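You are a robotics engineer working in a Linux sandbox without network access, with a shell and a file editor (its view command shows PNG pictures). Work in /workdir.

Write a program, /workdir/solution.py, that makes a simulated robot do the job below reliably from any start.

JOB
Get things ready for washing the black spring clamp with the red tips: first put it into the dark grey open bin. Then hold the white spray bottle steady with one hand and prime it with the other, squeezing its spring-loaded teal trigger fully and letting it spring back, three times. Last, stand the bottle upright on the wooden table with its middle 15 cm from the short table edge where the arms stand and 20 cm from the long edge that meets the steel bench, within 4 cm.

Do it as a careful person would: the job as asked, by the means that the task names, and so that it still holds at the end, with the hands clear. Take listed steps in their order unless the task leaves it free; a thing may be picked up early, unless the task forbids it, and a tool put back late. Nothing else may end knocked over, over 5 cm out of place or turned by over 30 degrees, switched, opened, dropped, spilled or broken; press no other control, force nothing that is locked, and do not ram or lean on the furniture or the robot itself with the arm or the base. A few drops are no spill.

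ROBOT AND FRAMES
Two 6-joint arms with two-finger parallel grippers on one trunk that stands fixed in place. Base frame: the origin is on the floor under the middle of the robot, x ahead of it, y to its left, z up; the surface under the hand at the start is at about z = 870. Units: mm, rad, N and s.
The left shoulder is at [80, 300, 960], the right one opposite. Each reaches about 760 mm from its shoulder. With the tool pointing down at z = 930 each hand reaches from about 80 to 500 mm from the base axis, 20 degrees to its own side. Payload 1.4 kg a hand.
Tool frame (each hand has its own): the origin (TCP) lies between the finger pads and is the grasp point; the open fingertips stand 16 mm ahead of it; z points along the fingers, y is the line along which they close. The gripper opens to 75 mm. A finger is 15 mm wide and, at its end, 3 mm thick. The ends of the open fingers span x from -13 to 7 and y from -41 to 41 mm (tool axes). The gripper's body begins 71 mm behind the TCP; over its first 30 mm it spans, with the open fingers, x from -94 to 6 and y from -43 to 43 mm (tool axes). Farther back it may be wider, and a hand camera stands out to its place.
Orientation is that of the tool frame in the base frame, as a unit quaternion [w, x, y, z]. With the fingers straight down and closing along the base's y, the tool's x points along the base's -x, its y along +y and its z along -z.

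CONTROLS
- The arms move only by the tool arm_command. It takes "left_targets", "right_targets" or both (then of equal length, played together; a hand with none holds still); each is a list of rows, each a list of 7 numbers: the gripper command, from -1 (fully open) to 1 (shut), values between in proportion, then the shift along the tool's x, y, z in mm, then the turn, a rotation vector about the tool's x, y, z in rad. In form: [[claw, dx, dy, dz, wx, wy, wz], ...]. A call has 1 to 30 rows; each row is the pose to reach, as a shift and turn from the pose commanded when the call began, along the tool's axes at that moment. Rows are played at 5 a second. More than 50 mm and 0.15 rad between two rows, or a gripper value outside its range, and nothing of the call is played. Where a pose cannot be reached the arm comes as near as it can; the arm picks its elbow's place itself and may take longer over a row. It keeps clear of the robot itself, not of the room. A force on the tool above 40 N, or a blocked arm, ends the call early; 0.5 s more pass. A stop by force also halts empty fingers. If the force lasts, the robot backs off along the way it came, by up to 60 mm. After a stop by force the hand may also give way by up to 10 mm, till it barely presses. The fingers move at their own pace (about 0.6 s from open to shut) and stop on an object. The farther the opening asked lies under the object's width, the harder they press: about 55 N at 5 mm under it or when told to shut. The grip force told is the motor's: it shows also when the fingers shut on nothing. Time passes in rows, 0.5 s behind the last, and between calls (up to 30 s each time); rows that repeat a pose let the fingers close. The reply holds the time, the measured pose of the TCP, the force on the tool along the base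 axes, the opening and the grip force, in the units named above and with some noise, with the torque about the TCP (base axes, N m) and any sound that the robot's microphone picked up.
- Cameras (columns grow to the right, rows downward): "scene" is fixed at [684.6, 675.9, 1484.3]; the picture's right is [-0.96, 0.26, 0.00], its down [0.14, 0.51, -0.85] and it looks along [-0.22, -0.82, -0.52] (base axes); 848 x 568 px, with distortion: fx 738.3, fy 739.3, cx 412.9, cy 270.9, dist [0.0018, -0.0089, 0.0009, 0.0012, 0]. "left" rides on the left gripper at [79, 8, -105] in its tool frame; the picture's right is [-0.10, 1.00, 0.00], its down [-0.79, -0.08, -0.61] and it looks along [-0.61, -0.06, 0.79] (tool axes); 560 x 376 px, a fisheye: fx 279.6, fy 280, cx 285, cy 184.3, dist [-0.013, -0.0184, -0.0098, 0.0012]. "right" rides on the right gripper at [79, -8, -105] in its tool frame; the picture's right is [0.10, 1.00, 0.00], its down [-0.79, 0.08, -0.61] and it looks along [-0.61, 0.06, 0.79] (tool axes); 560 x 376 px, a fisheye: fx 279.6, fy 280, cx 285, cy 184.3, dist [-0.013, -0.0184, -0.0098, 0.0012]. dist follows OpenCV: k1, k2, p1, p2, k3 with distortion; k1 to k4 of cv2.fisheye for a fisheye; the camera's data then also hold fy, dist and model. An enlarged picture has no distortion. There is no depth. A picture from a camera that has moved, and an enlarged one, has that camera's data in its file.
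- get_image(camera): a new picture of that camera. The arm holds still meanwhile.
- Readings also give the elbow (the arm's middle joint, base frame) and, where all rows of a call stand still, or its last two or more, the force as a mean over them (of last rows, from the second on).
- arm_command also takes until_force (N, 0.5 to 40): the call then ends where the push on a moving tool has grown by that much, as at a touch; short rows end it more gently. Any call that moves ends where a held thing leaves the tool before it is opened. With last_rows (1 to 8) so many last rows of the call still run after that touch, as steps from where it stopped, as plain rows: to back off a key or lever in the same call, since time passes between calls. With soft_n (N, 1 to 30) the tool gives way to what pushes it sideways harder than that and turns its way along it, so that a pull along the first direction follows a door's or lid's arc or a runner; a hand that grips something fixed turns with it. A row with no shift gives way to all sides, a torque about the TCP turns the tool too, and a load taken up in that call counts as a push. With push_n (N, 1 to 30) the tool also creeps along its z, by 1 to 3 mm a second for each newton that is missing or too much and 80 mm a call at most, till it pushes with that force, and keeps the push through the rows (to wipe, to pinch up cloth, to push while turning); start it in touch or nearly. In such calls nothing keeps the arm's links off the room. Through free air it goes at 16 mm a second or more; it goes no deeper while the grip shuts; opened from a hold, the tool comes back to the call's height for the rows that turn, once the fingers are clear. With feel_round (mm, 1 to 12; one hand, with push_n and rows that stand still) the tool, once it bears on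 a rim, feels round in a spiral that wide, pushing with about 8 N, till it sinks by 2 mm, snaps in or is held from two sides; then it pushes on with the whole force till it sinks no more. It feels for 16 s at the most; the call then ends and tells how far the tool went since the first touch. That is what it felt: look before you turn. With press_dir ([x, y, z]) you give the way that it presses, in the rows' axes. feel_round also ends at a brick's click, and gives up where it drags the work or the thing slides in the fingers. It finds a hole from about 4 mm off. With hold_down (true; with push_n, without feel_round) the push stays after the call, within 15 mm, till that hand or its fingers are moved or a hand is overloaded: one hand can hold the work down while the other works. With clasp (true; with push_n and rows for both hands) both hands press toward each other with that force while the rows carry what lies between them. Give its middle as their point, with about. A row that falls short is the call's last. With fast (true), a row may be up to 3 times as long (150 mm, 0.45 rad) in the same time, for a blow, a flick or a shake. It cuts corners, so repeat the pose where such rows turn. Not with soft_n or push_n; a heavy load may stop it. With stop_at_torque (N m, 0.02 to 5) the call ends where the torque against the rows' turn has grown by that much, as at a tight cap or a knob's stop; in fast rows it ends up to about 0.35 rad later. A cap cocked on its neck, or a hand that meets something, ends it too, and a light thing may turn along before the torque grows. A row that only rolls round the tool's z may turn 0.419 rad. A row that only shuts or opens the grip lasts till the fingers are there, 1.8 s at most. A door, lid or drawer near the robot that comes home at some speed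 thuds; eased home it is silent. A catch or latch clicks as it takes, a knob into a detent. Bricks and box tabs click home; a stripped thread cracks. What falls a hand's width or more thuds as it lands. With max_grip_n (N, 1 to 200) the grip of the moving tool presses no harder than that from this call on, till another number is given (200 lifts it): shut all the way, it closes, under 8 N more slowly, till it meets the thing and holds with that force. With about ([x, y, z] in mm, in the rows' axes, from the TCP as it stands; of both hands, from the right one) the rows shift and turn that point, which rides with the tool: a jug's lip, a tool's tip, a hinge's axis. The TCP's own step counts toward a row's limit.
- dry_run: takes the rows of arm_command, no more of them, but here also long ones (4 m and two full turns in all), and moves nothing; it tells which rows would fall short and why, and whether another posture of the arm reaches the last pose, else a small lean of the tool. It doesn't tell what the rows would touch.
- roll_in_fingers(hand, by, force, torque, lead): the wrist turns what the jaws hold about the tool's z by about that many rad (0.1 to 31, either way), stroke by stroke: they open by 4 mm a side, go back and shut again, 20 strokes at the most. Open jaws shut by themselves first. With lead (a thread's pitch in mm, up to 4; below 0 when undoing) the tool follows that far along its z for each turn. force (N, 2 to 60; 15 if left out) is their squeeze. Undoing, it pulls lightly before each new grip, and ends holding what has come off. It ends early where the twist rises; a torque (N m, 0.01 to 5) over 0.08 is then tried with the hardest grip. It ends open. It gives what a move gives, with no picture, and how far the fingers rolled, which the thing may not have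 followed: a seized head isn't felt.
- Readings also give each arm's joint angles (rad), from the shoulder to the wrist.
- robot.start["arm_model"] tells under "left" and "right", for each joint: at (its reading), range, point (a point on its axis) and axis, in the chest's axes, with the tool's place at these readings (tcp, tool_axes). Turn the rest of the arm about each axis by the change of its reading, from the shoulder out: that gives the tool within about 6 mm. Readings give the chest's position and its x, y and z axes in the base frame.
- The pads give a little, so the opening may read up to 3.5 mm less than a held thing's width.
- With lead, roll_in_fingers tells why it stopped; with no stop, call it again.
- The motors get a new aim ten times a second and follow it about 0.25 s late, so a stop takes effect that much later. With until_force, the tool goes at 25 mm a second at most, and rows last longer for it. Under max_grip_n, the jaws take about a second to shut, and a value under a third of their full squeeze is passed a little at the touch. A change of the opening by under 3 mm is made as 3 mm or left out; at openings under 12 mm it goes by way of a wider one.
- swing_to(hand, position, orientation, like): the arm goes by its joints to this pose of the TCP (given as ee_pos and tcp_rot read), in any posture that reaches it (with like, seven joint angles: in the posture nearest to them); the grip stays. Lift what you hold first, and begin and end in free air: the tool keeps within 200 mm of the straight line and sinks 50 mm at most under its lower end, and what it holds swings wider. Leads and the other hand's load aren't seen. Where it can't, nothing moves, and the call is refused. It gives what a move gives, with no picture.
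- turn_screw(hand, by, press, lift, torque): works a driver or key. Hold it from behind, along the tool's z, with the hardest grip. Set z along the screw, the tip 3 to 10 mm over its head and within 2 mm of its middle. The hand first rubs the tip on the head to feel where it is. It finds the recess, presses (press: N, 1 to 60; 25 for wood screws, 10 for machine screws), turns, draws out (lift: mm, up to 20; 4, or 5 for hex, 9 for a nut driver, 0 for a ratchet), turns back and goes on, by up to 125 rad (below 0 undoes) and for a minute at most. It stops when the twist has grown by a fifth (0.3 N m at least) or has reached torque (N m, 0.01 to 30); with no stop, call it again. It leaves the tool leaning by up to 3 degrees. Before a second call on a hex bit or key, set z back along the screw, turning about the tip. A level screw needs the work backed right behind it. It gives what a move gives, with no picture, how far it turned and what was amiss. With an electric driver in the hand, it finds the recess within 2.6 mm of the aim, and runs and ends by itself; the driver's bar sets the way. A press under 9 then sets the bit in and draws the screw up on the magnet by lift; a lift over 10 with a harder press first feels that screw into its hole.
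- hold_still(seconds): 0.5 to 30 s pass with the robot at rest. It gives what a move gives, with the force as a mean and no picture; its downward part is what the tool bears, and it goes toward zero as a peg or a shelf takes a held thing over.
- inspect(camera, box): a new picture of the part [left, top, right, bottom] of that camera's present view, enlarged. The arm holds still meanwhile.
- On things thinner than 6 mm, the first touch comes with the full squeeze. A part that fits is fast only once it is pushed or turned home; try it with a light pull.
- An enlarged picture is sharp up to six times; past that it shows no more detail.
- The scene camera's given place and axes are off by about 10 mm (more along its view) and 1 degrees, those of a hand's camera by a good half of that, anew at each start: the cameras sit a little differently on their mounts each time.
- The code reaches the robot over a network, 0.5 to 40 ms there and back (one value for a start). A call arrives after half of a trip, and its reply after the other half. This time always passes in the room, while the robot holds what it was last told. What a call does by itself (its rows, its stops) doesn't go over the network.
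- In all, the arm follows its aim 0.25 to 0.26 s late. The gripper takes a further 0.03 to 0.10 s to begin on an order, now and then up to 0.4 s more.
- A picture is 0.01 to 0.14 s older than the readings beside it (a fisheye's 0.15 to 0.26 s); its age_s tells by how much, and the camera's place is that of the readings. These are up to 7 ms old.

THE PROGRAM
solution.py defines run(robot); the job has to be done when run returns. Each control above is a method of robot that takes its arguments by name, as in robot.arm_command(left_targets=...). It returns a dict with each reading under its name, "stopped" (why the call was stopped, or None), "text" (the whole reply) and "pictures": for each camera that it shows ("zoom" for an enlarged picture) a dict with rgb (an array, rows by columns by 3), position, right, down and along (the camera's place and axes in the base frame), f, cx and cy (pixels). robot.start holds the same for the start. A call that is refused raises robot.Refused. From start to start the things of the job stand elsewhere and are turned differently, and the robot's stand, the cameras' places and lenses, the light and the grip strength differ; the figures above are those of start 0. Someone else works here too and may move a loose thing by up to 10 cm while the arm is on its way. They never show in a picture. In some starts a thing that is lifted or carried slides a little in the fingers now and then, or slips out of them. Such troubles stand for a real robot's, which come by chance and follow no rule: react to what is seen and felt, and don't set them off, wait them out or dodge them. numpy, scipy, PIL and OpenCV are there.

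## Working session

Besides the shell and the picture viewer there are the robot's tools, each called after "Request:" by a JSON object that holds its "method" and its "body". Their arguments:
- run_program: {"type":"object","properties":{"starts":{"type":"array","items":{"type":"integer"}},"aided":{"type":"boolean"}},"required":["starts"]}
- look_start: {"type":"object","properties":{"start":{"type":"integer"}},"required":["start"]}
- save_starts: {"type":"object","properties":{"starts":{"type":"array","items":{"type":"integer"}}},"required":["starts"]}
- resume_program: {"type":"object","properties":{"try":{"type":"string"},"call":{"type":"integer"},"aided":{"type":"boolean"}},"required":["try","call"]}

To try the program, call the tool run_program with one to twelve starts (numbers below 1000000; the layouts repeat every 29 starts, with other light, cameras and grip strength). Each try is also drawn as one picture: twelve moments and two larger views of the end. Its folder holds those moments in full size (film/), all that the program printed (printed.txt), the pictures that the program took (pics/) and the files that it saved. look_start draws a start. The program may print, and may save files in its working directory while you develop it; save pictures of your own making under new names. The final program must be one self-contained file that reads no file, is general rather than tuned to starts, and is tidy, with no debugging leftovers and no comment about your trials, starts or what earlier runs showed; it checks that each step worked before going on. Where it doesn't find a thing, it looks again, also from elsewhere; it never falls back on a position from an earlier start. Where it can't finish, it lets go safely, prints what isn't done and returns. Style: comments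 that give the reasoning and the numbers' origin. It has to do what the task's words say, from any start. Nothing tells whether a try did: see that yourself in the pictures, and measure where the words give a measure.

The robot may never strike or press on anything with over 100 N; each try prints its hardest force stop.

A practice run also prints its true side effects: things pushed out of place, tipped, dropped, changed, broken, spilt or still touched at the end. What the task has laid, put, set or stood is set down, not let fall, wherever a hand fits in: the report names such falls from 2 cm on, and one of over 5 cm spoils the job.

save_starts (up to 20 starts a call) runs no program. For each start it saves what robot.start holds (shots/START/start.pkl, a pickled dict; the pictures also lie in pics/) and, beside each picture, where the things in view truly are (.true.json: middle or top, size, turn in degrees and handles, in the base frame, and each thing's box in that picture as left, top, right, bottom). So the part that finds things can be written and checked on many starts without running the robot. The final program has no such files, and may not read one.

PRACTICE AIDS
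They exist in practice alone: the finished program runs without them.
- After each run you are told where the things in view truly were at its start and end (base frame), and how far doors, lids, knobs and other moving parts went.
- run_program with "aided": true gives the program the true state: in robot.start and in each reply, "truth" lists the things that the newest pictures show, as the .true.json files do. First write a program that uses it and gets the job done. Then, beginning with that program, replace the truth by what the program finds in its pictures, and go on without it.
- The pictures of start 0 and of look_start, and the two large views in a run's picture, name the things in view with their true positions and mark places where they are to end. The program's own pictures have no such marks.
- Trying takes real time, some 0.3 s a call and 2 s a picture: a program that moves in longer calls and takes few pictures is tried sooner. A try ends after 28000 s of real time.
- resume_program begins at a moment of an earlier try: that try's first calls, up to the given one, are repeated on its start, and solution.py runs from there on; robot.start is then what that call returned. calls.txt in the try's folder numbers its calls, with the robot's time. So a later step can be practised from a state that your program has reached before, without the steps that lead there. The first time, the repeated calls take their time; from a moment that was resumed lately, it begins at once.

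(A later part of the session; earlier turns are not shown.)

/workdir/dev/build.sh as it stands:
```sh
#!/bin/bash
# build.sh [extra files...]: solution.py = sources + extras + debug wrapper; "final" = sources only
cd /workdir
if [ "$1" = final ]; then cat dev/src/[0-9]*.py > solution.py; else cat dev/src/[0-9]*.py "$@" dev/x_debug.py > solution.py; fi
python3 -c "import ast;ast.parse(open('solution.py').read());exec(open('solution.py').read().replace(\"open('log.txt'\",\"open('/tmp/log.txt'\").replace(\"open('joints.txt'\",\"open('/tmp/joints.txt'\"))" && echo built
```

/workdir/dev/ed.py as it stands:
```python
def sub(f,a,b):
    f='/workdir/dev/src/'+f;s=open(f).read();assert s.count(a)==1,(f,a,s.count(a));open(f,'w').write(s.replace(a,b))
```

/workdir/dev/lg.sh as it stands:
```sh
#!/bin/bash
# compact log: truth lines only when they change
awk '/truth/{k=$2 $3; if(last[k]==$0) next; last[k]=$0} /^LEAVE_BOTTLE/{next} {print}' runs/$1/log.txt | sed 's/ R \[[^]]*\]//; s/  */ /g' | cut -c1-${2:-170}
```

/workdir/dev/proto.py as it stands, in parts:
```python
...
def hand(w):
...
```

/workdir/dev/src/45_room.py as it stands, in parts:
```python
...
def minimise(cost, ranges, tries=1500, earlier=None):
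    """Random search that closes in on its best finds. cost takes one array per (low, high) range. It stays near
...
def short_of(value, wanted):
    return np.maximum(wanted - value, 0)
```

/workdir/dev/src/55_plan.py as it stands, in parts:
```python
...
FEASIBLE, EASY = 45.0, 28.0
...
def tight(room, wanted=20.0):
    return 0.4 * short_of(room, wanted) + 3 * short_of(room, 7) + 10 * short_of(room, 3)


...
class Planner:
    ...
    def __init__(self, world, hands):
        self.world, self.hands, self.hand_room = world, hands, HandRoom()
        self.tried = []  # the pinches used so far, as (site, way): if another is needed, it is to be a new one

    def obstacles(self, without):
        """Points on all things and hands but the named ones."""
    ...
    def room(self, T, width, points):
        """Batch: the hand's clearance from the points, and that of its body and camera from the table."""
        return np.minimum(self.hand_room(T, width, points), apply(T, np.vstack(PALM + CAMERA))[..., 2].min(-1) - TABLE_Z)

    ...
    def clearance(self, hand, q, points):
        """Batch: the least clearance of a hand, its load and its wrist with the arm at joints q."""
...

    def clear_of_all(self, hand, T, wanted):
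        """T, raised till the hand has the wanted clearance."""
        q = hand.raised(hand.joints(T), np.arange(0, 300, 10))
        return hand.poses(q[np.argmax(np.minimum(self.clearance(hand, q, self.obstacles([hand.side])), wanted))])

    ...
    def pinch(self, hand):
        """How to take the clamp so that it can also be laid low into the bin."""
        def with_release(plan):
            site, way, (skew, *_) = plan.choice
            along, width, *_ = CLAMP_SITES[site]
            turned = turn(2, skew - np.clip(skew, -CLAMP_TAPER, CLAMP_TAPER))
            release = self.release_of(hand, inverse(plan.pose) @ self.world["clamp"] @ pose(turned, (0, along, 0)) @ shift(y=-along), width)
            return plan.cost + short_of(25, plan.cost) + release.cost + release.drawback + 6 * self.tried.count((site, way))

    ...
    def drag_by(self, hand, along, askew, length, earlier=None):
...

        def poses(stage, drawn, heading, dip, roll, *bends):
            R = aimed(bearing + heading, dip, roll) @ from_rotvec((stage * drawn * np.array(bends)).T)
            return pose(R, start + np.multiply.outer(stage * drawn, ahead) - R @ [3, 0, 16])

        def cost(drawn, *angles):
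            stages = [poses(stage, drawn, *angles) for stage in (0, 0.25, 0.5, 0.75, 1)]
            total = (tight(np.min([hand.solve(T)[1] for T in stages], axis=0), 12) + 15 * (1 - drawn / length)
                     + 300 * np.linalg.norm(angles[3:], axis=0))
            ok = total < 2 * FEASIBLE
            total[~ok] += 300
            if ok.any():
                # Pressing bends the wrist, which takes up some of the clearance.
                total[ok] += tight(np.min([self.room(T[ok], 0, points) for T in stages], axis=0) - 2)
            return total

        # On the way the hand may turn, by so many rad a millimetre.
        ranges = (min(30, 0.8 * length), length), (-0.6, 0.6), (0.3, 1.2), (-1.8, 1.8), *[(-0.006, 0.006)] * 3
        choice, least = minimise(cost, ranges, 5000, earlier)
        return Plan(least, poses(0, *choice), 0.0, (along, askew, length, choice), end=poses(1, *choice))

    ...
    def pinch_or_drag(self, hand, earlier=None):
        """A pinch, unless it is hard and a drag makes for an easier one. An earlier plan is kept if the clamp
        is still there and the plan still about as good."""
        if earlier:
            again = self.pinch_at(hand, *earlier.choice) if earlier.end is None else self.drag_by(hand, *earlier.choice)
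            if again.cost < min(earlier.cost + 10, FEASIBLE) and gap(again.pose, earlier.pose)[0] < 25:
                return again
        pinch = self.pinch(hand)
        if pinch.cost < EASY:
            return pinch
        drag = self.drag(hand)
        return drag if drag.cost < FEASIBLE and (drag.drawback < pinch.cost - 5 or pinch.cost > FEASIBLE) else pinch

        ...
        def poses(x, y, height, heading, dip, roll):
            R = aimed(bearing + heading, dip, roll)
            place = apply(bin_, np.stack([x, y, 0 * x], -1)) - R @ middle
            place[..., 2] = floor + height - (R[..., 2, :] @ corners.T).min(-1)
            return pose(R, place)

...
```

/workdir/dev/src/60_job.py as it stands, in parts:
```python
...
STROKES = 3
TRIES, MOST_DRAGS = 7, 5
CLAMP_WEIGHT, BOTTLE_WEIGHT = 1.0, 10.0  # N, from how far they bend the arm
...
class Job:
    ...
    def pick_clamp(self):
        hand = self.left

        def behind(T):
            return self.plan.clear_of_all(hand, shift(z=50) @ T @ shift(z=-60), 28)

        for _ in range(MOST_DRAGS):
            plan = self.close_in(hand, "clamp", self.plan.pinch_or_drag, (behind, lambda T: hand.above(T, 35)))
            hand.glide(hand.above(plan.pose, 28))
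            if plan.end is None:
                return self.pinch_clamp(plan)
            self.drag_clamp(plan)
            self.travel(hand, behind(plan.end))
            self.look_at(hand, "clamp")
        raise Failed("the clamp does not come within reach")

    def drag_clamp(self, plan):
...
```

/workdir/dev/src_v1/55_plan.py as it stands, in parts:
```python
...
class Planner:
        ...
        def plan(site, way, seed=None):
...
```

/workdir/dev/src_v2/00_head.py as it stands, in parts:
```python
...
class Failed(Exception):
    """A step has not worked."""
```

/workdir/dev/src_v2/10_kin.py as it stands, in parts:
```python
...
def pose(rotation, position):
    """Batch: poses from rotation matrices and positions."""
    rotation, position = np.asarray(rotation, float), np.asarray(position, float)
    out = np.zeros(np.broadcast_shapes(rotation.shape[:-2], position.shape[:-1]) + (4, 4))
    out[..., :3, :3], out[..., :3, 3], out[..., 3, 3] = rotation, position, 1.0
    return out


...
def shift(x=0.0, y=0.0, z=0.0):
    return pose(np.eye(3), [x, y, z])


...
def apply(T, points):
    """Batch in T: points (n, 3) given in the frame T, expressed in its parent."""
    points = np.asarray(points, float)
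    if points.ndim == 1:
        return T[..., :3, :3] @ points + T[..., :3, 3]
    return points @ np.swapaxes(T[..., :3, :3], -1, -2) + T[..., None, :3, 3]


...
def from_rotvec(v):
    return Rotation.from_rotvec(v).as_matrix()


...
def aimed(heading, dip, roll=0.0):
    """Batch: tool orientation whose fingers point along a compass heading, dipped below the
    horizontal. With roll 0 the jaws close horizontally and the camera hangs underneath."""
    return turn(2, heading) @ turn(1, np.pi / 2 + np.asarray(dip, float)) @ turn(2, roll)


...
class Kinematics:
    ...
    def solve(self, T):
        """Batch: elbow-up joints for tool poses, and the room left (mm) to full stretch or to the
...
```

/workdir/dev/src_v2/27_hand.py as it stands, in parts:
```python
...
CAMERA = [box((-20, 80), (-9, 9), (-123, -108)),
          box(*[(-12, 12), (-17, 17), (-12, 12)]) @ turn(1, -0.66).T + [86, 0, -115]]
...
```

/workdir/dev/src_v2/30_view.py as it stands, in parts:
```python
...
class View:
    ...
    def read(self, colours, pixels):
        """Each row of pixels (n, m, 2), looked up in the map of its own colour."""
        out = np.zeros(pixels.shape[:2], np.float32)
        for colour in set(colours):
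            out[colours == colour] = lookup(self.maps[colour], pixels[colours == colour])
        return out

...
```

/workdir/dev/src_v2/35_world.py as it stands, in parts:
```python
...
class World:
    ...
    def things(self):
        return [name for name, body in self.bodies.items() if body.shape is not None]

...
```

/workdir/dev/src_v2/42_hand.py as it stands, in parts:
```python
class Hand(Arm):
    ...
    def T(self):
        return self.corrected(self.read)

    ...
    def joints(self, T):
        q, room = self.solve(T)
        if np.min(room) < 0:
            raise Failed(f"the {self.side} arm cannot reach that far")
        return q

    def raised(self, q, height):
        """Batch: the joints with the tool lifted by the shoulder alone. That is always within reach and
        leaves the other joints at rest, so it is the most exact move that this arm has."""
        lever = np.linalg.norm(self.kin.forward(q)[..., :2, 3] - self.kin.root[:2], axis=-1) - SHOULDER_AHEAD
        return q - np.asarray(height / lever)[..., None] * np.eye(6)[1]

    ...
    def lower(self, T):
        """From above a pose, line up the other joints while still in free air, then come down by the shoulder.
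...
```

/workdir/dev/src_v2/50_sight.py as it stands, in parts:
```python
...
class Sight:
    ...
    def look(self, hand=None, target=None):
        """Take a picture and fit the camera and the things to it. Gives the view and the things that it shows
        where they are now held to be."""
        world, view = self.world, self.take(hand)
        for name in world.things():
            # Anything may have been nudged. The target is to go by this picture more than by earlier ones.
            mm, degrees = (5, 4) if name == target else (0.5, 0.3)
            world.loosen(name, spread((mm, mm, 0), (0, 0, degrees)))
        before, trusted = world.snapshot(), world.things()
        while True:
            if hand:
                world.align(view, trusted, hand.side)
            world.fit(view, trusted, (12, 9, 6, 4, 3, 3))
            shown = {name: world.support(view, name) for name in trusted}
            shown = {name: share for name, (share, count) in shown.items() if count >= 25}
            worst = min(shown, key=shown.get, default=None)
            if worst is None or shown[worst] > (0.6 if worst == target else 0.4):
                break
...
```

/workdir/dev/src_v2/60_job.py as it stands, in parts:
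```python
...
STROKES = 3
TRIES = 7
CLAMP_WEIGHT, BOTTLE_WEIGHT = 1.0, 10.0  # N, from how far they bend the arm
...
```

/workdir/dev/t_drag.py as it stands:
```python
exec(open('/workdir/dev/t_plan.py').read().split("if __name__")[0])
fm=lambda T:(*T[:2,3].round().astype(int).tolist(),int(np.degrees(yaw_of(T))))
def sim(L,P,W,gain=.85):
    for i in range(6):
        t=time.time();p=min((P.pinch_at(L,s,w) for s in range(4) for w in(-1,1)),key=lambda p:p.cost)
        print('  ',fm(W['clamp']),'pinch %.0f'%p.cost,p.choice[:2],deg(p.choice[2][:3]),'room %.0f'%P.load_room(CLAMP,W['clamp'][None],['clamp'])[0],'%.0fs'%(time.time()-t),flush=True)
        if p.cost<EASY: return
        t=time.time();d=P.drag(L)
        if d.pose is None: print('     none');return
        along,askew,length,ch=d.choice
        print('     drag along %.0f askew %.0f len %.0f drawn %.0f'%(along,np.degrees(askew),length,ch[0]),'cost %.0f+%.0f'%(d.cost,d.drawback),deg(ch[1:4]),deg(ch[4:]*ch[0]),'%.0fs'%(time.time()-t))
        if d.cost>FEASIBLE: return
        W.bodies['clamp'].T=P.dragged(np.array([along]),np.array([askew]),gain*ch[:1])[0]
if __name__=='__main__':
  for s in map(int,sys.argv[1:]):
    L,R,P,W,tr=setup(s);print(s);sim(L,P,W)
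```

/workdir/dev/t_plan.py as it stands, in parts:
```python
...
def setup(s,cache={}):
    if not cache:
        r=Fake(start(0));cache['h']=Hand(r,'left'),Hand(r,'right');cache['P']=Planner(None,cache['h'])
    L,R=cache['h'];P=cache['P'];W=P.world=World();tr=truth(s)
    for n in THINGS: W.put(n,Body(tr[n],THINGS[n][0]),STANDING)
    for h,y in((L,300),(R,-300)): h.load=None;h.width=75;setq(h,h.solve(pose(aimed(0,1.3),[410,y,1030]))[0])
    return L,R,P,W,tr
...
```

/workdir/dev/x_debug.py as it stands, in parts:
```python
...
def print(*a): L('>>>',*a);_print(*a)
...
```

```bash
cd /workdir && export OMP_NUM_THREADS=1; cat > /tmp/a.py <<'EOF'
exec(open('/workdir/dev/lib.py').read())
import re
num=lambda s:[float(v) for v in re.findall(r'-?\d+\.?\d*',s)]
P=lambda s:pose(Rotation.from_euler('ZYX',num(s)[3:],degrees=True).as_matrix(),num(s)[:3])
def hdr(T):
    z=T[:3,2];h=np.arctan2(z[1],z[0]);d=-np.arcsin(z[2]);M=aimed(h,d).T@T[:3,:3];return np.degrees([h,d,np.arctan2(M[1,0],M[0,0])]).round().astype(int)
for l in open(sys.argv[1]):
    if l.startswith(' drag'): last=l
    if 'truth spring' in l: tr=l.strip()
    if ' hop ' in l:
        m=re.findall(r'\[([^\]]*)\]',last);A,B=P(m[0]),P(m[1]);E=P(re.findall(r'\[([^\]]*)\]',l)[0])
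        print(hdr(A),hdr(B),last.split(']')[-1].strip(),'tipz %.0f'%(apply(E,np.array([3,0,16.]))[2]-870),'cam %.0f %.0f'%tuple(apply(X,np.vstack(CAMERA))[:,2].min()-870 for X in(A,B)),tr[20:])
EOF
python3 /tmp/a.py runs/033_start5/log.txt
```

```text
[-14  36 -32] [-15  54 -20] along 42 askew -120 len 82 drawn 82 tipz 19 cam 22 62 [697.0, 165.0, 879.0], 166.0, 0]
[ -8  39 -13] [-16  51  -2] along 42 askew -64 len 74 drawn 74 tipz 15 cam 24 53 [697.0, 165.0, 879.0], 166.0, 0]
[ -5  40 -31] [ -5  50 -41] along 42 askew -61 len 68 drawn 68 tipz 13 cam 30 58 [697.0, 165.0, 879.0], 166.0, 0]
[ -7  41 -37] [ -1  52 -35] along 39 askew -65 len 77 drawn 77 tipz 14 cam 36 61 [697.0, 165.0, 879.0], 166.0, 0]
[ -1  39 -24] [  0  47 -37] along 40 askew -66 len 76 drawn 72 tipz 14 cam 25 49 [697.0, 165.0, 879.0], 166.0, 0]
[ -1  40 -24] [ -4  48 -33] along 41 askew -68 len 81 drawn 81 tipz 13 cam 29 51 [698.0, 165.0, 879.0], 166.0, 0]
[ -3  39 -29] [ -2  51 -32] along 40 askew -66 len 76 drawn 76 tipz 14 cam 26 57 [698.0, 165.0, 879.0], 166.0, 0]
[ -8  41 -37] [ -6  55 -35] along 41 askew -66 len 77 drawn 77 tipz 11 cam 34 67 [697.0, 165.0, 879.0], 165.0, 0]
[ -3  40 -27] [ -3  50 -37] along 42 askew -66 len 77 drawn 77 tipz 11 cam 28 56 [697.0, 165.0, 879.0], 165.0, 0]
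[ -5  41 -32] [ -2  50 -36] along 42 askew -65 len 76 drawn 76 tipz 11 cam 32 57 [697.0, 165.0, 879.0], 165.0, 0]
[ -5  40 -31] [ -1  53 -36] along 42 askew -65 len 80 drawn 80 tipz 13 cam 30 63 [698.0, 165.0, 879.0], 166.0, 0]
[ -3  39 -16] [-21  55 -26] along 41 askew -120 len 87 drawn 87 tipz 17 cam 24 65 [698.0, 165.0, 879.0], 166.0, 0]
[-15  39 -36] [-29  53 -33] along 42 askew -120 len 89 drawn 87 tipz 19 cam 29 63 [697.0, 166.0, 879.0], 165.0, 0]
[ -3  39 -11] [-12  55 -19] along 42 askew -119 len 78 drawn 77 tipz 21 cam 22 63 [697.0, 166.0, 879.0], 165.0, 0]
[ -3  39 -13] [-10  56  -9] along 41 askew -120 len 83 drawn 82 tipz 20 cam 23 64 [697.0, 166.0, 879.0], 165.0, 0]
[ -1  39 -24] [ -1  48 -40] along 42 askew -64 len 76 drawn 76 tipz 13 cam 25 52 [697.0, 166.0, 879.0], 165.0, 0]
[ -2  40 -25] [ -5  53 -29] along 38 askew -64 len 73 drawn 73 tipz 14 cam 28 60 [697.0, 166.0, 879.0], 165.0, 0]
[-2 39 -6] [-10  49   2] along 36 askew -65 len 75 drawn 75 tipz 10 cam 22 49 [698.0, 166.0, 879.0], 166.0, 0]
[ -4  40 -29] [ -2  51 -35] along 41 askew -65 len 74 drawn 74 tipz 11 cam 29 58 [697.0, 166.0, 879.0], 166.0, 0]
[ -5  41 -32] [ -2  49 -34] along 39 askew -63 len 71 drawn 71 tipz 11 cam 33 53 [697.0, 166.0, 879.0], 166.0, 0]
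[ -9  42 -38] [  1  53 -32] along 41 askew -65 len 75 drawn 75 tipz 14 cam 37 60 [697.0, 166.0, 879.0], 166.0, 0]
[ -2  40 -31] [  1  47 -32] along 34 askew -60 len 69 drawn 69 tipz 11 cam 31 49 [697.0, 166.0, 879.0], 166.0, 0]
[-3 39 -5] [-11  49  -2] along 40 askew -66 len 73 drawn 73 tipz 14 cam 24 49 [697.0, 166.0, 879.0], 166.0, 0]
[ -3  41 -28] [ -2  53 -31] along 39 askew -64 len 72 drawn 72 tipz 13 cam 32 61 [697.0, 166.0, 879.0], 166.0, 0]
[ -4  41 -28] [  0  49 -36] along 42 askew -66 len 80 drawn 79 tipz 10 cam 30 54 [698.0, 166.0, 879.0], 166.0, 0]
[ -8  41 -37] [ -2  53 -32] along 41 askew -67 len 79 drawn 78 tipz 13 cam 35 60 [697.0, 166.0, 879.0], 166.0, 0]
[ -3  41 -28] [ -7  51 -31] along 41 askew -61 len 70 drawn 69 tipz 9 cam 31 55 [697.0, 166.0, 879.0], 166.0, 0]
[ -4  40 -31] [ -4  50 -32] along 41 askew -65 len 72 drawn 72 tipz 11 cam 30 54 [697.0, 166.0, 879.0], 166.0, 0]
[ -4  41 -32] [  1  49 -34] along 38 askew -64 len 73 drawn 73 tipz 16 cam 33 53 [697.0, 166.0, 879.0], 166.0, 0]
[ -6  41 -33] [ -1  52 -34] along 40 askew -65 len 77 drawn 77 tipz 11 cam 33 59 [697.0, 166.0, 879.0], 166.0, 0]
[ -1  40 -24] [ -3  52 -31] along 41 askew -64 len 73 drawn 73 tipz 15 cam 28 58 [697.0, 166.0, 879.0], 166.0, 0]
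[ -8  41 -36] [ -6  51 -41] along 41 askew -62 len 70 drawn 70 tipz 12 cam 33 61 [697.0, 166.0, 879.0], 166.0, 0]
[ -9  41 -33] [ -3  53 -31] along 41 askew -66 len 77 drawn 77 tipz 11 cam 33 61 [697.0, 166.0, 879.0], 166.0, 0]
[  0  39 -21] [ -9  48 -33] along 41 askew -62 len 73 drawn 73 tipz 13 cam 25 51 [697.0, 166.0, 879.0], 166.0, 0]
```

```bash
cd /workdir && ls runs/030* runs/031* -d; for r in runs/030_* runs/031_*; do echo $r; grep -vE "^\s+(l|r) #|look|NEW" $r/log.txt | cut -c1-140 | head -40; done
```

```text
runs/030_start14
runs/031_start5
runs/030_start14
     truth spring clamp [[806.0, 223.0, 879.0], -3.0, 0]
     truth spray bottle [[768.0, -20.0, 1005.0], 0.0, 0]
     truth spring clamp [[806.0, 223.0, 879.0], -3.0, 0]
     truth spray bottle [[768.0, -20.0, 1005.0], 0.0, 0]
     truth spring clamp [[806.0, 223.0, 879.0], -3.0, 0]
     truth spray bottle [[768.0, -20.0, 1005.0], 0.0, 0]
     truth spring clamp [[806.0, 223.0, 879.0], -3.0, 0]
     truth spray bottle [[768.0, -20.0, 1005.0], 0.0, 0]
     truth spring clamp [[806.0, 223.0, 879.0], -3.0, 0]
     truth spray bottle [[768.0, -20.0, 1005.0], 0.0, 0]
     truth spring clamp [[806.0, 223.0, 879.0], -3.0, 0]
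     truth spray bottle [[768.0, -20.0, 1005.0], 0.0, 0]
     truth spring clamp [[806.0, 223.0, 879.0], -3.0, 0]
     truth spray bottle [[768.0, -20.0, 1005.0], 0.0, 0]
     truth spring clamp [[806.0, 223.0, 879.0], -3.0, 0]
     truth spray bottle [[768.0, -20.0, 1005.0], 0.0, 0]
     truth spring clamp [[802.0, 224.0, 879.0], -1.0, 0]
     truth spray bottle [[768.0, -20.0, 1005.0], 0.0, 0]
     truth spring clamp [[802.0, 224.0, 879.0], -1.0, 0]
     truth spray bottle [[768.0, -20.0, 1005.0], 0.0, 0]
     truth spring clamp [[802.0, 224.0, 879.0], -1.0, 0]
     truth spray bottle [[768.0, -20.0, 1005.0], 0.0, 0]
     truth spring clamp [[802.0, 224.0, 879.0], -1.0, 0]
     truth spray bottle [[768.0, -20.0, 1005.0], 0.0, 0]
RES 42 2.5 finger [-14.   2.   2.] z0 -1 point [-5.  1.] turn 2
     truth spring clamp [[802.0, 224.0, 879.0], -1.0, 0]
     truth spray bottle [[768.0, -20.0, 1005.0], 0.0, 0]
     truth spring clamp [[802.0, 224.0, 879.0], -1.0, 0]
     truth spray bottle [[768.0, -20.0, 1005.0], 0.0, 0]
     truth spring clamp [[802.0, 224.0, 879.0], -1.0, 0]
     truth spray bottle [[768.0, -20.0, 1005.0], 0.0, 0]
     truth spring clamp [[802.0, 224.0, 879.0], -1.0, 0]
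     truth spray bottle [[768.0, -20.0, 1005.0], 0.0, 0]
     truth spring clamp [[802.0, 224.0, 879.0], -1.0, 0]
     truth spray bottle [[768.0, -20.0, 1005.0], 0.0, 0]
     truth spring clamp [[802.0, 224.0, 879.0], -1.0, 0]
     truth spray bottle [[768.0, -20.0, 1005.0], 0.0, 0]
     truth spring clamp [[802.0, 224.0, 879.0], -1.0, 0]
     truth spray bottle [[768.0, -20.0, 1005.0], 0.0, 0]
     truth spring clamp [[802.0, 224.0, 879.0], -1.0, 0]
runs/031_start5
     truth spring clamp [[697.0, 165.0, 879.0], 166.0, 0]
     truth spray bottle [[668.0, -170.0, 1005.0], 0.0, 0]
     truth spring clamp [[697.0, 165.0, 879.0], 166.0, 0]
     truth spray bottle [[668.0, -170.0, 1005.0], 0.0, 0]
     truth spring clamp [[697.0, 165.0, 879.0], 166.0, 0]
     truth spray bottle [[668.0, -170.0, 1005.0], 0.0, 0]
     truth spring clamp [[697.0, 165.0, 879.0], 166.0, 0]
     truth spray bottle [[668.0, -170.0, 1005.0], 0.0, 0]
     truth spring clamp [[697.0, 165.0, 879.0], 166.0, 0]
     truth spray bottle [[668.0, -170.0, 1005.0], 0.0, 0]
     truth spring clamp [[697.0, 165.0, 879.0], 166.0, 0]
     truth spray bottle [[668.0, -170.0, 1005.0], 0.0, 0]
     truth spring clamp [[697.0, 165.0, 879.0], 166.0, 0]
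     truth spray bottle [[668.0, -170.0, 1005.0], 0.0, 0]
     truth spring clamp [[697.0, 165.0, 879.0], 166.0, 0]
     truth spray bottle [[668.0, -170.0, 1005.0], 0.0, 0]
     truth spring clamp [[697.0, 165.0, 879.0], 166.0, 0]
     truth spray bottle [[668.0, -170.0, 1005.0], 0.0, 0]
     truth spring clamp [[697.0, 165.0, 879.0], 166.0, 0]
     truth spray bottle [[668.0, -170.0, 1005.0], 0.0, 0]
     truth spring clamp [[691.0, 166.0, 879.0], 161.0, 0]
     truth spray bottle [[668.0, -170.0, 1005.0], 0.0, 0]
     truth spring clamp [[691.0, 166.0, 879.0], 161.0, 0]
     truth spray bottle [[668.0, -170.0, 1005.0], 0.0, 0]
     truth spring clamp [[691.0, 166.0, 879.0], 161.0, 0]
     truth spray bottle [[668.0, -170.0, 1005.0], 0.0, 0]
     truth spring clamp [[691.0, 166.0, 879.0], 161.0, 0]
     truth spray bottle [[668.0, -170.0, 1005.0], 0.0, 0]
RES 42 2.5 finger [-14.   3.   2.] z0 -0 point [-10.   2.] turn -5
     truth spring clamp [[691.0, 166.0, 879.0], 161.0, 0]
     truth spray bottle [[668.0, -170.0, 1005.0], 0.0, 0]
     truth spring clamp [[691.0, 166.0, 879.0], 161.0, 0]
     truth spray bottle [[668.0, -170.0, 1005.0], 0.0, 0]
     truth spring clamp [[691.0, 166.0, 879.0], 161.0, 0]
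     truth spray bottle [[668.0, -170.0, 1005.0], 0.0, 0]
     truth spring clamp [[691.0, 166.0, 879.0], 161.0, 0]
     truth spray bottle [[668.0, -170.0, 1005.0], 0.0, 0]
     truth spring clamp [[691.0, 166.0, 879.0], 161.0, 0]
     truth spray bottle [[668.0, -170.0, 1005.0], 0.0, 0]
     truth spring clamp [[692.0, 166.0, 879.0], 161.0, 0]
```

```bash
cd /workdir && export OMP_NUM_THREADS=1
python3 - <<'EOF'
exec(open('/workdir/dev/ed.py').read())
sub('55_plan.py','''        def poses(stage, drawn, heading, dip, roll, *bends):
            R = aimed(bearing + heading, dip, roll) @ from_rotvec((stage * drawn * np.array(bends)).T)
            return pose(R, start + np.multiply.outer(stage * drawn, ahead) - R @ [3, 0, 16])

        def cost(drawn, *angles):
            stages = [poses(stage, drawn, *angles) for stage in (0, 0.25, 0.5, 0.75, 1)]
            total = (tight(np.min([hand.solve(T)[1] for T in stages], axis=0), 12) + 15 * (1 - drawn / length)
                     + 300 * np.linalg.norm(angles[3:], axis=0))
            ok = total < 2 * FEASIBLE
            total[~ok] += 300
            if ok.any():
                # Pressing bends the wrist, which takes up some of the clearance.
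                total[ok] += tight(np.min([self.room(T[ok], 0, points) for T in stages], axis=0) - 2)
            return total

        # On the way the hand may turn, by so many rad a millimetre.
        ranges = (min(30, 0.8 * length), length), (-0.6, 0.6), (0.3, 1.2), (-1.8, 1.8), *[(-0.006, 0.006)] * 3
        choice, least = minimise(cost, ranges, 5000, earlier)
''','''        def poses(stage, drawn, heading, dip, roll, veering, dipping):
            R = aimed(bearing + heading + stage * drawn * veering, dip + stage * drawn * dipping, roll)
            return pose(R, start + np.multiply.outer(stage * drawn, ahead) - R @ [3, 0, 16])

        def cost(drawn, *angles):
            stages = [poses(stage, drawn, *angles) for stage in (0, 0.25, 0.5, 0.75, 1)]
            # The fingertips hold only when the hand lies on its side. Their narrow edges slide.
            total = (tight(np.min([hand.solve(T)[1] for T in stages], axis=0), 12) + 15 * (1 - drawn / length)
                     + 300 * np.hypot(*angles[3:]) + 5 * short_of(abs(angles[2]), 1.5) + 150 * short_of(abs(angles[2]), 1.22))
            ok = total < 2 * FEASIBLE
            total[~ok] += 300
            if ok.any():
                total[ok] += tight(np.min([self.room(T[ok], 0, points) for T in stages], axis=0) + 2)
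            return total

        # On the way the hand may veer and dip, by so many rad a millimetre.
        ranges = (min(30, 0.8 * length), length), (-0.6, 0.6), (0.3, 1.2), (-1.9, 1.9), (-0.006, 0.006), (-0.002, 0.007)
        choice, least = minimise(cost, ranges, 8000, earlier)
''')
sub('55_plan.py','''    def clear_of_all(self, hand, T, wanted):
        """T, raised till the hand has the wanted clearance."""
        q = hand.raised(hand.joints(T), np.arange(0, 300, 10))
''','''    def clear_of_all(self, hand, T, wanted, up=0):
        """T, drawn in till it is within reach, and raised by up or till the hand has the wanted clearance."""
        inward = (hand.kin.root - T[:3, 3]) * [1, 1, 0]
        q, reach = hand.solve(pose(T[:3, :3], T[:3, 3] + np.outer(np.linspace(0, 0.2, 40), inward)))
        q = hand.raised(q[np.argmax(np.minimum(reach, 5))], np.arange(up, 300, 10))
''')
sub('55_plan.py','''        if pinch.cost < EASY:
''','''        if pinch.cost < EASY or not self.drags_left:
''')
sub('55_plan.py','''it is to be a new one
''','''it is to be a new one
        self.drags_left = 8
''')
sub('60_job.py','self.plan.clear_of_all(hand, shift(z=50) @ T @ shift(z=-60), 28)','self.plan.clear_of_all(hand, T @ shift(z=-60), 28, up=50)')
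sub('60_job.py','TRIES, MOST_DRAGS = 7, 5','TRIES = 7')
sub('60_job.py','for _ in range(MOST_DRAGS):','while True:')
sub('60_job.py','''        raise Failed("the clamp does not come within reach")
''','')
sub('60_job.py','''plan.choice
        if hand.lower(plan.pose) > 9''','''plan.choice
        self.plan.drags_left -= 1
        if hand.lower(plan.pose) > 9''')
EOF
sed -i 's/deg(ch\[4:\]\*ch\[0\])/deg(ch[4:]*ch[0])/' dev/t_drag.py
cat >> dev/t_drag.py <<'EOF'
    if s==14:
      for e,dx in(([-8,0,5,0,-.04,0],0),([0,0,-5,0,.05,0],5),([0,0,0,0,0,0],10)):
        L,R,P,W,tr=setup(s);L.error=np.array(e,float);print(s,e,dx)
        for n in W.things(): W.bodies[n].T=shift(dx,-dx/2)@W[n]
        sim(L,P,W);L.error=np.zeros(6)
EOF
python3 dev/t_drag.py 14 5 24
```

```text
14
   (806, 223, -3) pinch 839 (0, -1) [46  8 29] room 34 0s
     drag along 41 askew 40 len 150 drawn 31 cost 23+69 [ 7 22 92] [11  2] 6s
   (794, 244, 2) pinch 561 (1, -1) [46  8 29] room 33 0s
     drag along 35 askew 113 len 102 drawn 33 cost 28+32 [10 26 82] [5 4] 9s
   (775, 233, 11) pinch 190 (3, -1) [46  2 29] room 39 0s
     drag along 40 askew 80 len 50 drawn 32 cost 31+75 [ 6 34 66] [3 8] 11s
   (754, 234, 21) pinch 125 (2, -1) [44  8 38] room 15 1s
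     drag along 18 askew 0 len 110 drawn 60 cost 34+52 [ 31  46 -80] [-2  7] 15s
   (735, 281, 21) pinch 133 (1, -1) [46  8 42] room 4 1s
     drag along 1 askew -9 len 65 drawn 61 cost 18+33 [ 12  51 -92] [8 1] 13s
   (724, 332, 21) pinch 37 (3, -1) [27  7 36] room 7 0s
     drag along 0 askew -9 len 25 drawn 25 cost 0+29 [-27  34 -86] [0 0] 13s
14 [-8, 0, 5, 0, -0.04, 0] 0
   (806, 223, -3) pinch 963 (0, -1) [46  8 29] room 34 0s
     drag along 29 askew 103 len 137 drawn 31 cost 75+36 [-3 21 79] [7 9] 4s
14 [0, 0, -5, 0, 0.05, 0] 5
   (811, 220, -3) pinch 880 (0, -1) [46  8 29] room 34 0s
     drag along 25 askew 115 len 141 drawn 30 cost 84+32 [-6 24 75] [6 9] 5s
14 [0, 0, 0, 0, 0, 0] 10
   (816, 218, -3) pinch 969 (0, -1) [46  8 29] room 34 0s
     drag along 29 askew 103 len 134 drawn 30 cost 76+36 [-2 20 77] [ 5 10] 4s
5
   (697, 165, 166) pinch 42 (1, 1) [46  8 38] room 14 2s
     drag along 40 askew -63 len 66 drawn 66 cost 1+13 [ 11  55 -86] [-4 12] 23s
   (653, 148, 149) pinch 10 (1, -1) [-21  -3  38] room 33 2s
24
   (692, 261, 170) pinch 38 (2, 1) [43  8 38] room 24 3s
     drag along 42 askew -100 len 47 drawn 47 cost 1+18 [-18  51 -86] [-3  9] 25s
   (665, 272, 155) pinch 15 (1, -1) [-25  -5  51] room 36 4s
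```

```bash
cd /workdir && dev/build.sh
```

```text
built
```

Request:
{"method": "run_program", "body": {"starts": [5,24,11,13,15,26], "aided": true}}

```text
start 5: the program ran to its end; ended at 354 s after 107 calls; force stops 0; side effects: none; picture: runs/034_start5/film.png
truly, at the start (base frame, mm): spring clamp middle [697.0, 165.0, 879.0], turned 166.0 degrees; parts bin middle [609.0, -32.0, 910.0], turned 153.0 degrees; spray bottle middle [668.0, -170.0, 1005.0], turned 0.0 degrees; spray bottle trigger middle [631.0, -170.0, 1095.0], turned to -0.0 degrees (shut 0.0, open 20.0); work table middle [2000.0, 90.0, 435.0], turned 0.0 degrees; hold-down block middle [560.0, 200.0, 900.0], turned 10.0 degrees; routing jig middle [570.0, 505.0, 895.0], turned -2.0 degrees; hold-down block middle [750.0, 285.0, 900.0], turned 170.0 degrees; wood screw middle [812.0, -285.0, 873.0], turned 30.0 degrees; parts tub middle [795.0, 175.0, 895.0], turned 3.0 degrees; hex key middle [819.0, -386.0, 872.0], turned 0.0 degrees; hex nut middle [817.0, -250.0, 874.0], turned 0.0 degrees; hex nut middle [820.0, -320.0, 874.0], turned 20.0 degrees; wood screw middle [825.0, -410.0, 873.0], turned 4.0 degrees
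truly, at the end (base frame, mm): spring clamp middle [608.0, -46.0, 883.0], turned 62.0 degrees; parts bin middle [610.0, -32.0, 910.0], turned 153.0 degrees; spray bottle middle [593.0, -240.0, 1005.0], turned 3.0 degrees; spray bottle trigger middle [557.0, -241.0, 1095.0], turned to -0.0 degrees (shut 0.0, open 20.0); work table middle [2000.0, 90.0, 435.0], turned 0.0 degrees; hold-down block middle [560.0, 200.0, 900.0], turned 10.0 degrees; routing jig middle [570.0, 505.0, 895.0], turned -2.0 degrees; hold-down block middle [750.0, 285.0, 900.0], turned 170.0 degrees; parts tub middle [795.0, 175.0, 895.0], turned 3.0 degrees; wood screw middle [812.0, -285.0, 873.0], turned 30.0 degrees; hex key middle [819.0, -386.0, 872.0], turned 0.0 degrees; hex nut middle [817.0, -250.0, 874.0], turned 0.0 degrees; hex nut middle [820.0, -320.0, 874.0], turned 20.0 degrees
truly, parts that move: spray bottle trigger turns from 0 (shut) to 20 (open) degrees: -0 at the start, -0 to 20 on the way, -0 at the end
Done: the clamp is in the bin, and the bottle is primed and stands in its place.

start 24: the program ran to its end; ended at 386 s after 60 calls; force stops 0; side effects: none; picture: runs/034_start24/film.png
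truly, at the start (base frame, mm): spring clamp middle [692.0, 261.0, 879.0], turned 170.0 degrees; parts bin middle [536.0, 154.0, 910.0], turned 16.0 degrees; spray bottle middle [668.0, -70.0, 1005.0], turned 0.0 degrees; spray bottle trigger middle [631.0, -70.0, 1095.0], turned to -0.0 degrees (shut 0.0, open 20.0); work table middle [2000.0, 190.0, 435.0], turned 0.0 degrees; hold-down block middle [560.0, 320.0, 900.0], turned 10.0 degrees; routing jig middle [570.0, 605.0, 895.0], turned -2.0 degrees; hold-down block middle [750.0, 405.0, 900.0], turned 170.0 degrees; parts tub middle [795.0, 295.0, 895.0], turned 3.0 degrees; hex key middle [819.0, -286.0, 872.0], turned 0.0 degrees; wood screw middle [825.0, -310.0, 873.0], turned 4.0 degrees; hex nut middle [820.0, -220.0, 874.0], turned 20.0 degrees; wood screw middle [812.0, -185.0, 873.0], turned 30.0 degrees; hex nut middle [817.0, -150.0, 874.0], turned 0.0 degrees
truly, at the end (base frame, mm): spring clamp middle [624.0, 208.0, 879.0], turned 172.0 degrees; parts bin middle [529.0, 153.0, 910.0], turned 15.0 degrees; spray bottle middle [668.0, -70.0, 1005.0], turned 0.0 degrees; spray bottle trigger middle [631.0, -70.0, 1095.0], turned to -0.0 degrees (shut 0.0, open 20.0); work table middle [2000.0, 190.0, 435.0], turned 0.0 degrees; hold-down block middle [560.0, 320.0, 900.0], turned 10.0 degrees; routing jig middle [570.0, 605.0, 895.0], turned -2.0 degrees; hold-down block middle [750.0, 405.0, 900.0], turned 170.0 degrees; parts tub middle [795.0, 295.0, 895.0], turned 3.0 degrees; hex key middle [819.0, -286.0, 872.0], turned 0.0 degrees; wood screw middle [825.0, -310.0, 873.0], turned 4.0 degrees; hex nut middle [820.0, -220.0, 874.0], turned 20.0 degrees; wood screw middle [812.0, -185.0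, 873.0], turned 30.0 degrees
truly, parts that move: spray bottle trigger turns from 0 (shut) to 20 (open) degrees: -0 at the start, -0 to -0 on the way, -0 at the end
Trouble: the left hand cannot get at the clamp.
Trouble: the left hand cannot get at the clamp.
Trouble: the left hand cannot get at the clamp.
Trouble: the left hand cannot get at the clamp.
Trouble: the left hand cannot get at the clamp.
Trouble: the left hand cannot get at the clamp.
Trouble: the left hand cannot get at the clamp.
Not done: putting the clamp into the bin; priming the bottle; standing the bottle in its place.

start 11: the program ran to its end; ended at 257 s after 97 calls; force stops 0; side effects: none; picture: runs/034_start11/film.png
truly, at the start (base frame, mm): spring clamp middle [764.0, 270.0, 879.0], turned 80.0 degrees; parts bin middle [677.0, 106.0, 910.0], turned 35.0 degrees; spray bottle middle [668.0, -70.0, 1005.0], turned 0.0 degrees; spray bottle trigger middle [631.0, -70.0, 1095.0], turned to -0.0 degrees (shut 0.0, open 20.0); work table middle [2000.0, 190.0, 435.0], turned 0.0 degrees; hold-down block middle [633.0, 275.0, 900.0], turned 10.0 degrees; routing jig middle [570.0, 605.0, 895.0], turned -2.0 degrees; hex key middle [819.0, -286.0, 872.0], turned 0.0 degrees; wood screw middle [825.0, -310.0, 873.0], turned 4.0 degrees; hold-down block middle [823.0, 360.0, 900.0], turned 170.0 degrees; hex nut middle [820.0, -220.0, 874.0], turned 20.0 degrees; wood screw middle [812.0, -185.0, 873.0], turned 30.0 degrees; hex nut middle [817.0, -150.0, 874.0], turned 0.0 degrees
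truly, at the end (base frame, mm): spring clamp middle [682.0, 95.0, 883.0], turned 106.0 degrees; parts bin middle [675.0, 108.0, 910.0], turned 34.0 degrees; spray bottle middle [589.0, -149.0, 1005.0], turned 2.0 degrees; spray bottle trigger middle [553.0, -150.0, 1095.0], turned to -0.0 degrees (shut 0.0, open 20.0); work table middle [2000.0, 190.0, 435.0], turned 0.0 degrees; hold-down block middle [619.0, 272.0, 900.0], turned 21.0 degrees; routing jig middle [570.0, 605.0, 895.0], turned -2.0 degrees; hold-down block middle [823.0, 360.0, 900.0], turned 170.0 degrees; hex key middle [819.0, -286.0, 872.0], turned 0.0 degrees
truly, parts that move: spray bottle trigger turns from 0 (shut) to 20 (open) degrees: -0 at the start, -0 to 20 on the way, -0 at the end
Done: the clamp is in the bin, and the bottle is primed and stands in its place.

start 13: the program ran to its end; ended at 205 s after 80 calls; force stops 0; side effects: none; picture: runs/034_start13/film.png
truly, at the start (base frame, mm): spring clamp middle [691.0, 257.0, 879.0], turned 80.0 degrees; parts bin middle [610.0, 14.0, 910.0], turned 86.0 degrees; spray bottle middle [668.0, -120.0, 1005.0], turned 0.0 degrees; spray bottle trigger middle [631.0, -120.0, 1095.0], turned to -0.0 degrees (shut 0.0, open 20.0); work table middle [2000.0, 140.0, 435.0], turned 0.0 degrees; hold-down block middle [560.0, 262.0, 900.0], turned 10.0 degrees; routing jig middle [570.0, 555.0, 895.0], turned -2.0 degrees; hold-down block middle [750.0, 347.0, 900.0], turned 170.0 degrees; parts tub middle [795.0, 237.0, 895.0], turned 3.0 degrees; hex key middle [819.0, -336.0, 872.0], turned 0.0 degrees; wood screw middle [812.0, -235.0, 873.0], turned 30.0 degrees; hex nut middle [820.0, -270.0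, 874.0], turned 20.0 degrees; hex nut middle [817.0, -200.0, 874.0], turned 0.0 degrees
truly, at the end (base frame, mm): spring clamp middle [633.0, 11.0, 883.0], turned -1.0 degrees; parts bin middle [610.0, 14.0, 910.0], turned 86.0 degrees; spray bottle middle [599.0, -198.0, 1005.0], turned 3.0 degrees; spray bottle trigger middle [562.0, -200.0, 1095.0], turned to -0.0 degrees (shut 0.0, open 20.0); work table middle [2000.0, 140.0, 435.0], turned 0.0 degrees; hold-down block middle [560.0, 262.0, 900.0], turned 10.0 degrees; routing jig middle [570.0, 555.0, 895.0], turned -2.0 degrees; hold-down block middle [750.0, 347.0, 900.0], turned 170.0 degrees; parts tub middle [800.0, 236.0, 895.0], turned 0.0 degrees; hex key middle [819.0, -336.0, 872.0], turned 0.0 degrees; wood screw middle [812.0, -235.0, 873.0], turned 30.0 degrees; hex nut middle [820.0, -270.0, 874.0], turned 20.0 degrees
truly, parts that move: spray bottle trigger turns from 0 (shut) to 20 (open) degrees: -0 at the start, -0 to 20 on the way, -0 at the end
Done: the clamp is in the bin, and the bottle is primed and stands in its place.

start 15: the program ran to its end; ended at 188 s after 75 calls; force stops 0; side effects: none; picture: runs/034_start15/film.png
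truly, at the start (base frame, mm): spring clamp middle [691.0, 208.0, 879.0], turned 80.0 degrees; parts bin middle [687.0, 12.0, 910.0], turned 140.0 degrees; spray bottle middle [668.0, -170.0, 1005.0], turned 0.0 degrees; spray bottle trigger middle [631.0, -170.0, 1095.0], turned to -0.0 degrees (shut 0.0, open 20.0); work table middle [2000.0, 90.0, 435.0], turned 0.0 degrees; hold-down block middle [560.0, 213.0, 900.0], turned 10.0 degrees; routing jig middle [570.0, 505.0, 895.0], turned -2.0 degrees; hold-down block middle [750.0, 298.0, 900.0], turned 170.0 degrees; parts tub middle [795.0, 188.0, 895.0], turned 3.0 degrees; wood screw middle [812.0, -285.0, 873.0], turned 30.0 degrees; hex key middle [819.0, -386.0, 872.0], turned 0.0 degrees; hex nut middle [817.0, -250.0, 874.0], turned 0.0 degrees; hex nut middle [820.0, -320.0, 874.0], turned 20.0 degrees; wood screw middle [825.0, -410.0, 873.0], turned 4.0 degrees
truly, at the end (base frame, mm): spring clamp middle [674.0, 8.0, 883.0], turned 54.0 degrees; parts bin middle [687.0, 12.0, 910.0], turned 140.0 degrees; spray bottle middle [593.0, -245.0, 1005.0], turned 0.0 degrees; spray bottle trigger middle [556.0, -245.0, 1095.0], turned to -0.0 degrees (shut 0.0, open 20.0); work table middle [2000.0, 90.0, 435.0], turned 0.0 degrees; hold-down block middle [560.0, 213.0, 900.0], turned 10.0 degrees; routing jig middle [570.0, 505.0, 895.0], turned -2.0 degrees; hold-down block middle [750.0, 298.0, 900.0], turned 170.0 degrees; wood screw middle [812.0, -285.0, 873.0], turned 30.0 degrees; parts tub middle [806.0, 185.0, 895.0], turned -6.0 degrees; hex nut middle [817.0, -250.0, 874.0], turned 0.0 degrees; hex key middle [819.0, -386.0, 872.0], turned 0.0 degrees; hex nut middle [820.0, -320.0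, 874.0], turned 20.0 degrees
truly, parts that move: spray bottle trigger turns from 0 (shut) to 20 (open) degrees: -0 at the start, -0 to 20 on the way, -0 at the end
Done: the clamp is in the bin, and the bottle is primed and stands in its place.

start 26: the program ran to its end; ended at 202 s after 81 calls; force stops 0; side effects: none; picture: runs/034_start26/film.png
truly, at the start (base frame, mm): spring clamp middle [694.0, 340.0, 879.0], turned -126.0 degrees; parts bin middle [691.0, 73.0, 910.0], turned 52.0 degrees; spray bottle middle [668.0, -120.0, 1005.0], turned 0.0 degrees; spray bottle trigger middle [631.0, -120.0, 1095.0], turned to -0.0 degrees (shut 0.0, open 20.0); work table middle [2000.0, 140.0, 435.0], turned 0.0 degrees; hold-down block middle [645.0, 225.0, 900.0], turned 10.0 degrees; routing jig middle [570.0, 555.0, 895.0], turned -2.0 degrees; hex key middle [819.0, -336.0, 872.0], turned 0.0 degrees; wood screw middle [812.0, -235.0, 873.0], turned 30.0 degrees; hex nut middle [820.0, -270.0, 874.0], turned 20.0 degrees; hex nut middle [817.0, -200.0, 874.0], turned 0.0 degrees; wood screw middle [825.0, -360.0, 873.0], turned 4.0 degrees; hold-down block middle [835.0, 310.0, 900.0], turned 170.0 degrees
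truly, at the end (base frame, mm): spring clamp middle [720.0, 83.0, 883.0], turned -118.0 degrees; parts bin middle [701.0, 64.0, 910.0], turned 52.0 degrees; spray bottle middle [592.0, -200.0, 1005.0], turned 5.0 degrees; spray bottle trigger middle [556.0, -203.0, 1095.0], turned to -0.0 degrees (shut 0.0, open 20.0); work table middle [2000.0, 140.0, 435.0], turned 0.0 degrees; hold-down block middle [645.0, 225.0, 900.0], turned 10.0 degrees; routing jig middle [570.0, 555.0, 895.0], turned -2.0 degrees; hex key middle [819.0, -336.0, 872.0], turned 0.0 degrees; wood screw middle [812.0, -235.0, 873.0], turned 30.0 degrees; hex nut middle [820.0, -270.0, 874.0], turned 20.0 degrees; hex nut middle [817.0, -200.0, 874.0], turned 0.0 degrees; hold-down block middle [835.0, 310.0, 900.0], turned 170.0 degrees
truly, parts that move: spray bottle trigger turns from 0 (shut) to 20 (open) degrees: -0 at the start, -0 to 20 on the way, -0 at the end
Done: the clamp is in the bin, and the bottle is primed and stands in its place.
```

```bash
cd /workdir; cp solution.py dev/sol_034.py; dev/lg.sh 034_start24 170 | sed -n '/^BIN_CLAMP/,$p' | grep -v "^ l #.* move [0-9] " | head -62
```

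```text
BIN_CLAMP
PICK_CLAMP
 drag 1+20 [684 230 901|-119 3 -138] [642 243 903|-121 2 -149] along 42 askew -98 len 46 drawn 46
 l #10 move 164 [647 247 994|-119 5 -134] miss [ 0.4 0.1 -0.9] [ 0.2 -0.1 0.1] F [-1. -0. 1.] w 75.0
 l #11 grip [0.] w 0.0 gf 39.8 shift [0.2 0.4 0.2] [-0.2 0.3 0.3]
 look 4 left clamp bi 97/57 tu 92/194 bl 100/59 bl 99/92 cl 91/230 err [-0.6 -3. -1.7] [ 2.9 -1.2 -0.2] [693 264 870|170 0 -0]
 drag 1+0 [683 229 901|-120 3 -138] [641 242 903|-122 2 -149] along 42 askew -98 len 46 drawn 46
 l #13 move 70 [684 229 937|-120 5 -136] miss [-0.8 0.4 1.1] [ 0.4 -0. 0.1] F [-1. 0. 1.] w 0.0
 look 5 left clamp bi 100/27 tu 100/68 bl 100/29 cl 94/209 err [ 1.2 -0.3 -4. ] [ 2.9 -1.5 0.2] [693 263 870|170 -0 -0]
 drag 1+0 [683 228 901|-120 3 -138] [641 241 903|-123 2 -149] along 42 askew -98 len 46 drawn 46
 truth spring clamp [[697.0, 190.0, 879.0], 169.0, 0]
DRAG_CLAMP
 l #17 move 26 [684 228 899|-120 3 -138] miss [ 0.2 0.4 -2.1] [0.3 0.2 0.3] F [-15. -2. -1.] w 0.0
 truth spring clamp [[648.0, 200.0, 879.0], 164.0, 0]
 r #18 hop 46 [642 244 910|-123 3 -149] miss [0.7 2.3 7. ] [ 0.4 -0.2 -0.1] w 0.0
 l #19 move 40 [644 244 950|-123 5 -145] miss [ 0. 0.1 -10. ] [-0.1 0.9 0.2] F [-2. -0. -2.] w 0.0
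 l #20 move 65 [613 257 1005|-123 6 -145] miss [0.9 1.1 1.2] [ 0.1 0.1 -0. ] F [7. 1. 1.] w 0.0
 look 6 left clamp bi 96/118 tu 86/118 bl 100/46 bl 100/143 cl 98/117 err [-0.7 -1.6 -3.2] [ 2.7 -1.4 -0.8] [650 203 870|164 0 -0]
 NEW clamp [650 203 870|164 0 -0]
 pinch 180 [634 174 888|-126 51 -172] (3, -1) [-27. -5. 38.]
>>> Trouble: the left hand cannot get at the clamp.
RECOVER
 look 7 scene None bo 97/242 bi 96/192 tu 99/142 bl 96/57 bl 100/46 cl 96/64 
 l #23 move 210 [408 299 1032|-180 15 -180] miss [-2. -0.6 1.8] [-0.1 -0. 0.1] F [ 0. 1. -0.] w 0.0
 r #24 move 3 [408 -300 1029|180 15 -180] miss [-2. 0.2 -0.8] [-0.1 0.2 -0.1] F [-3. -1. -1.] w 0.0
 look 8 scene None bo 97/243 bi 97/192 tu 99/142 bl 97/63 bl 100/49 cl 96/63 
BIN_CLAMP
PICK_CLAMP
 pinch 181 [634 175 888|-123 52 -171] (3, -1) [-25. -6. 37.]
>>> Trouble: the left hand cannot get at the clamp.
RECOVER
 look 9 scene None bo 95/242 bi 98/191 tu 99/142 bl 97/63 bl 100/49 cl 96/63 
 r #28 move 2 [410 -301 1029|180 15 -180] miss [-0.1 -0.4 -1.4] [-0.1 0.4 -0.1] F [-4. -0. -1.] w 0.0
 look 10 scene None bo 96/238 bi 98/189 tu 99/141 bl 97/63 bl 100/49 cl 96/63 
BIN_CLAMP
PICK_CLAMP
 pinch 181 [636 175 889|-123 52 -169] (3, -1) [-26. -7. 38.]
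>>> Trouble: the left hand cannot get at the clamp.
RECOVER
 look 11 scene None bo 96/234 bi 98/190 tu 99/141 bl 97/63 bl 100/49 cl 96/63 
 r #32 move 2 [411 -300 1030|-180 16 -180] miss [1. 0.1 0.5] [ 0.1 -0.3 0.3] F [4. 0. 2.] w 0.0
 look 12 scene None bo 97/235 bi 98/190 tu 99/141 bl 97/63 bl 100/49 cl 96/63 
BIN_CLAMP
PICK_CLAMP
 drag 15+86 [650 211 901|-136 3 -136] [620 225 902|-145 2 -141] along 1 askew -98 len 86 drawn 35
 l #34 move 217 [618 239 994|-136 7 -132] miss [-0.4 0.1 1.5] [ 0.1 -0.2 0.3] F [-5. -2. -0.] w 0.0
 look 13 left clamp bi 97/156 tu 91/140 bl 100/60 bl 99/91 cl 95/100 err [ 1.4 -2.9 -3.9] [ 3.1 -1.7 -0.1] [651 203 870|165 0 -0]
 drag 15+0 [649 210 900|-135 1 -135] [621 224 901|-143 1 -140] along 1 askew -98 len 86 drawn 33
 l #36 move 72 [652 212 936|-135 4 -133] miss [-0. 1.6 1.3] [ 0.2 -0.2 0.1] F [-8. -1. -0.] w 0.0
 look 14 left clamp bi 100/85 bl 100/56 cl 100/31 err [ 3.1 0.3 -4.4] [ 2.7 -2.6 0. ] [653 204 870|164 0 -0]
 drag 15+0 [651 211 901|-135 2 -135] [625 224 901|-142 2 -140] along 1 askew -98 len 86 drawn 32
DRAG_CLAMP
 l #39 move 27 [652 211 904|-134 2 -135] miss [1.3 0.2 2.5] [-0.1 -0.4 0.1] F [-2. 0. 0.] w 0.0
 truth spring clamp [[624.0, 208.0, 879.0], 172.0, 0]
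 r #41 hop 32 [623 224 903|-143 1 -140] miss [-1.6 0. 1.9] [-0.2 0.2 -0.4] w 0.0
 l #42 move 44 [626 225 948|-143 5 -137] miss [ 0.7 0.4 -5.1] [ 0. 0.3 -0.1] F [ 2. -0. -3.] w 0.0
 l #43 move 63 [598 255 995|-142 6 -137] miss [ 0.4 1. -0.9] [ 0. 0. -0.1] F [7. 0. 2.] w 0.0
 look 15 left clamp bo 77/71 bi 94/164 tu 100/92 bl 98/48 bl 99/139 cl 96/98 err [ 3.1 -1.8 -4.6] [ 2.7 -1.3 -0.9] [627 211 870|173 0 -0]
 pinch 77 [617 202 893|122 26 171] (2, 1) [44. 8. 64.]
>>> Trouble: the left hand cannot get at the clamp.
RECOVER
 look 16 scene None bo 95/246 bi 96/208 tu 98/141 bl 97/62 bl 100/43 cl 93/35 
```

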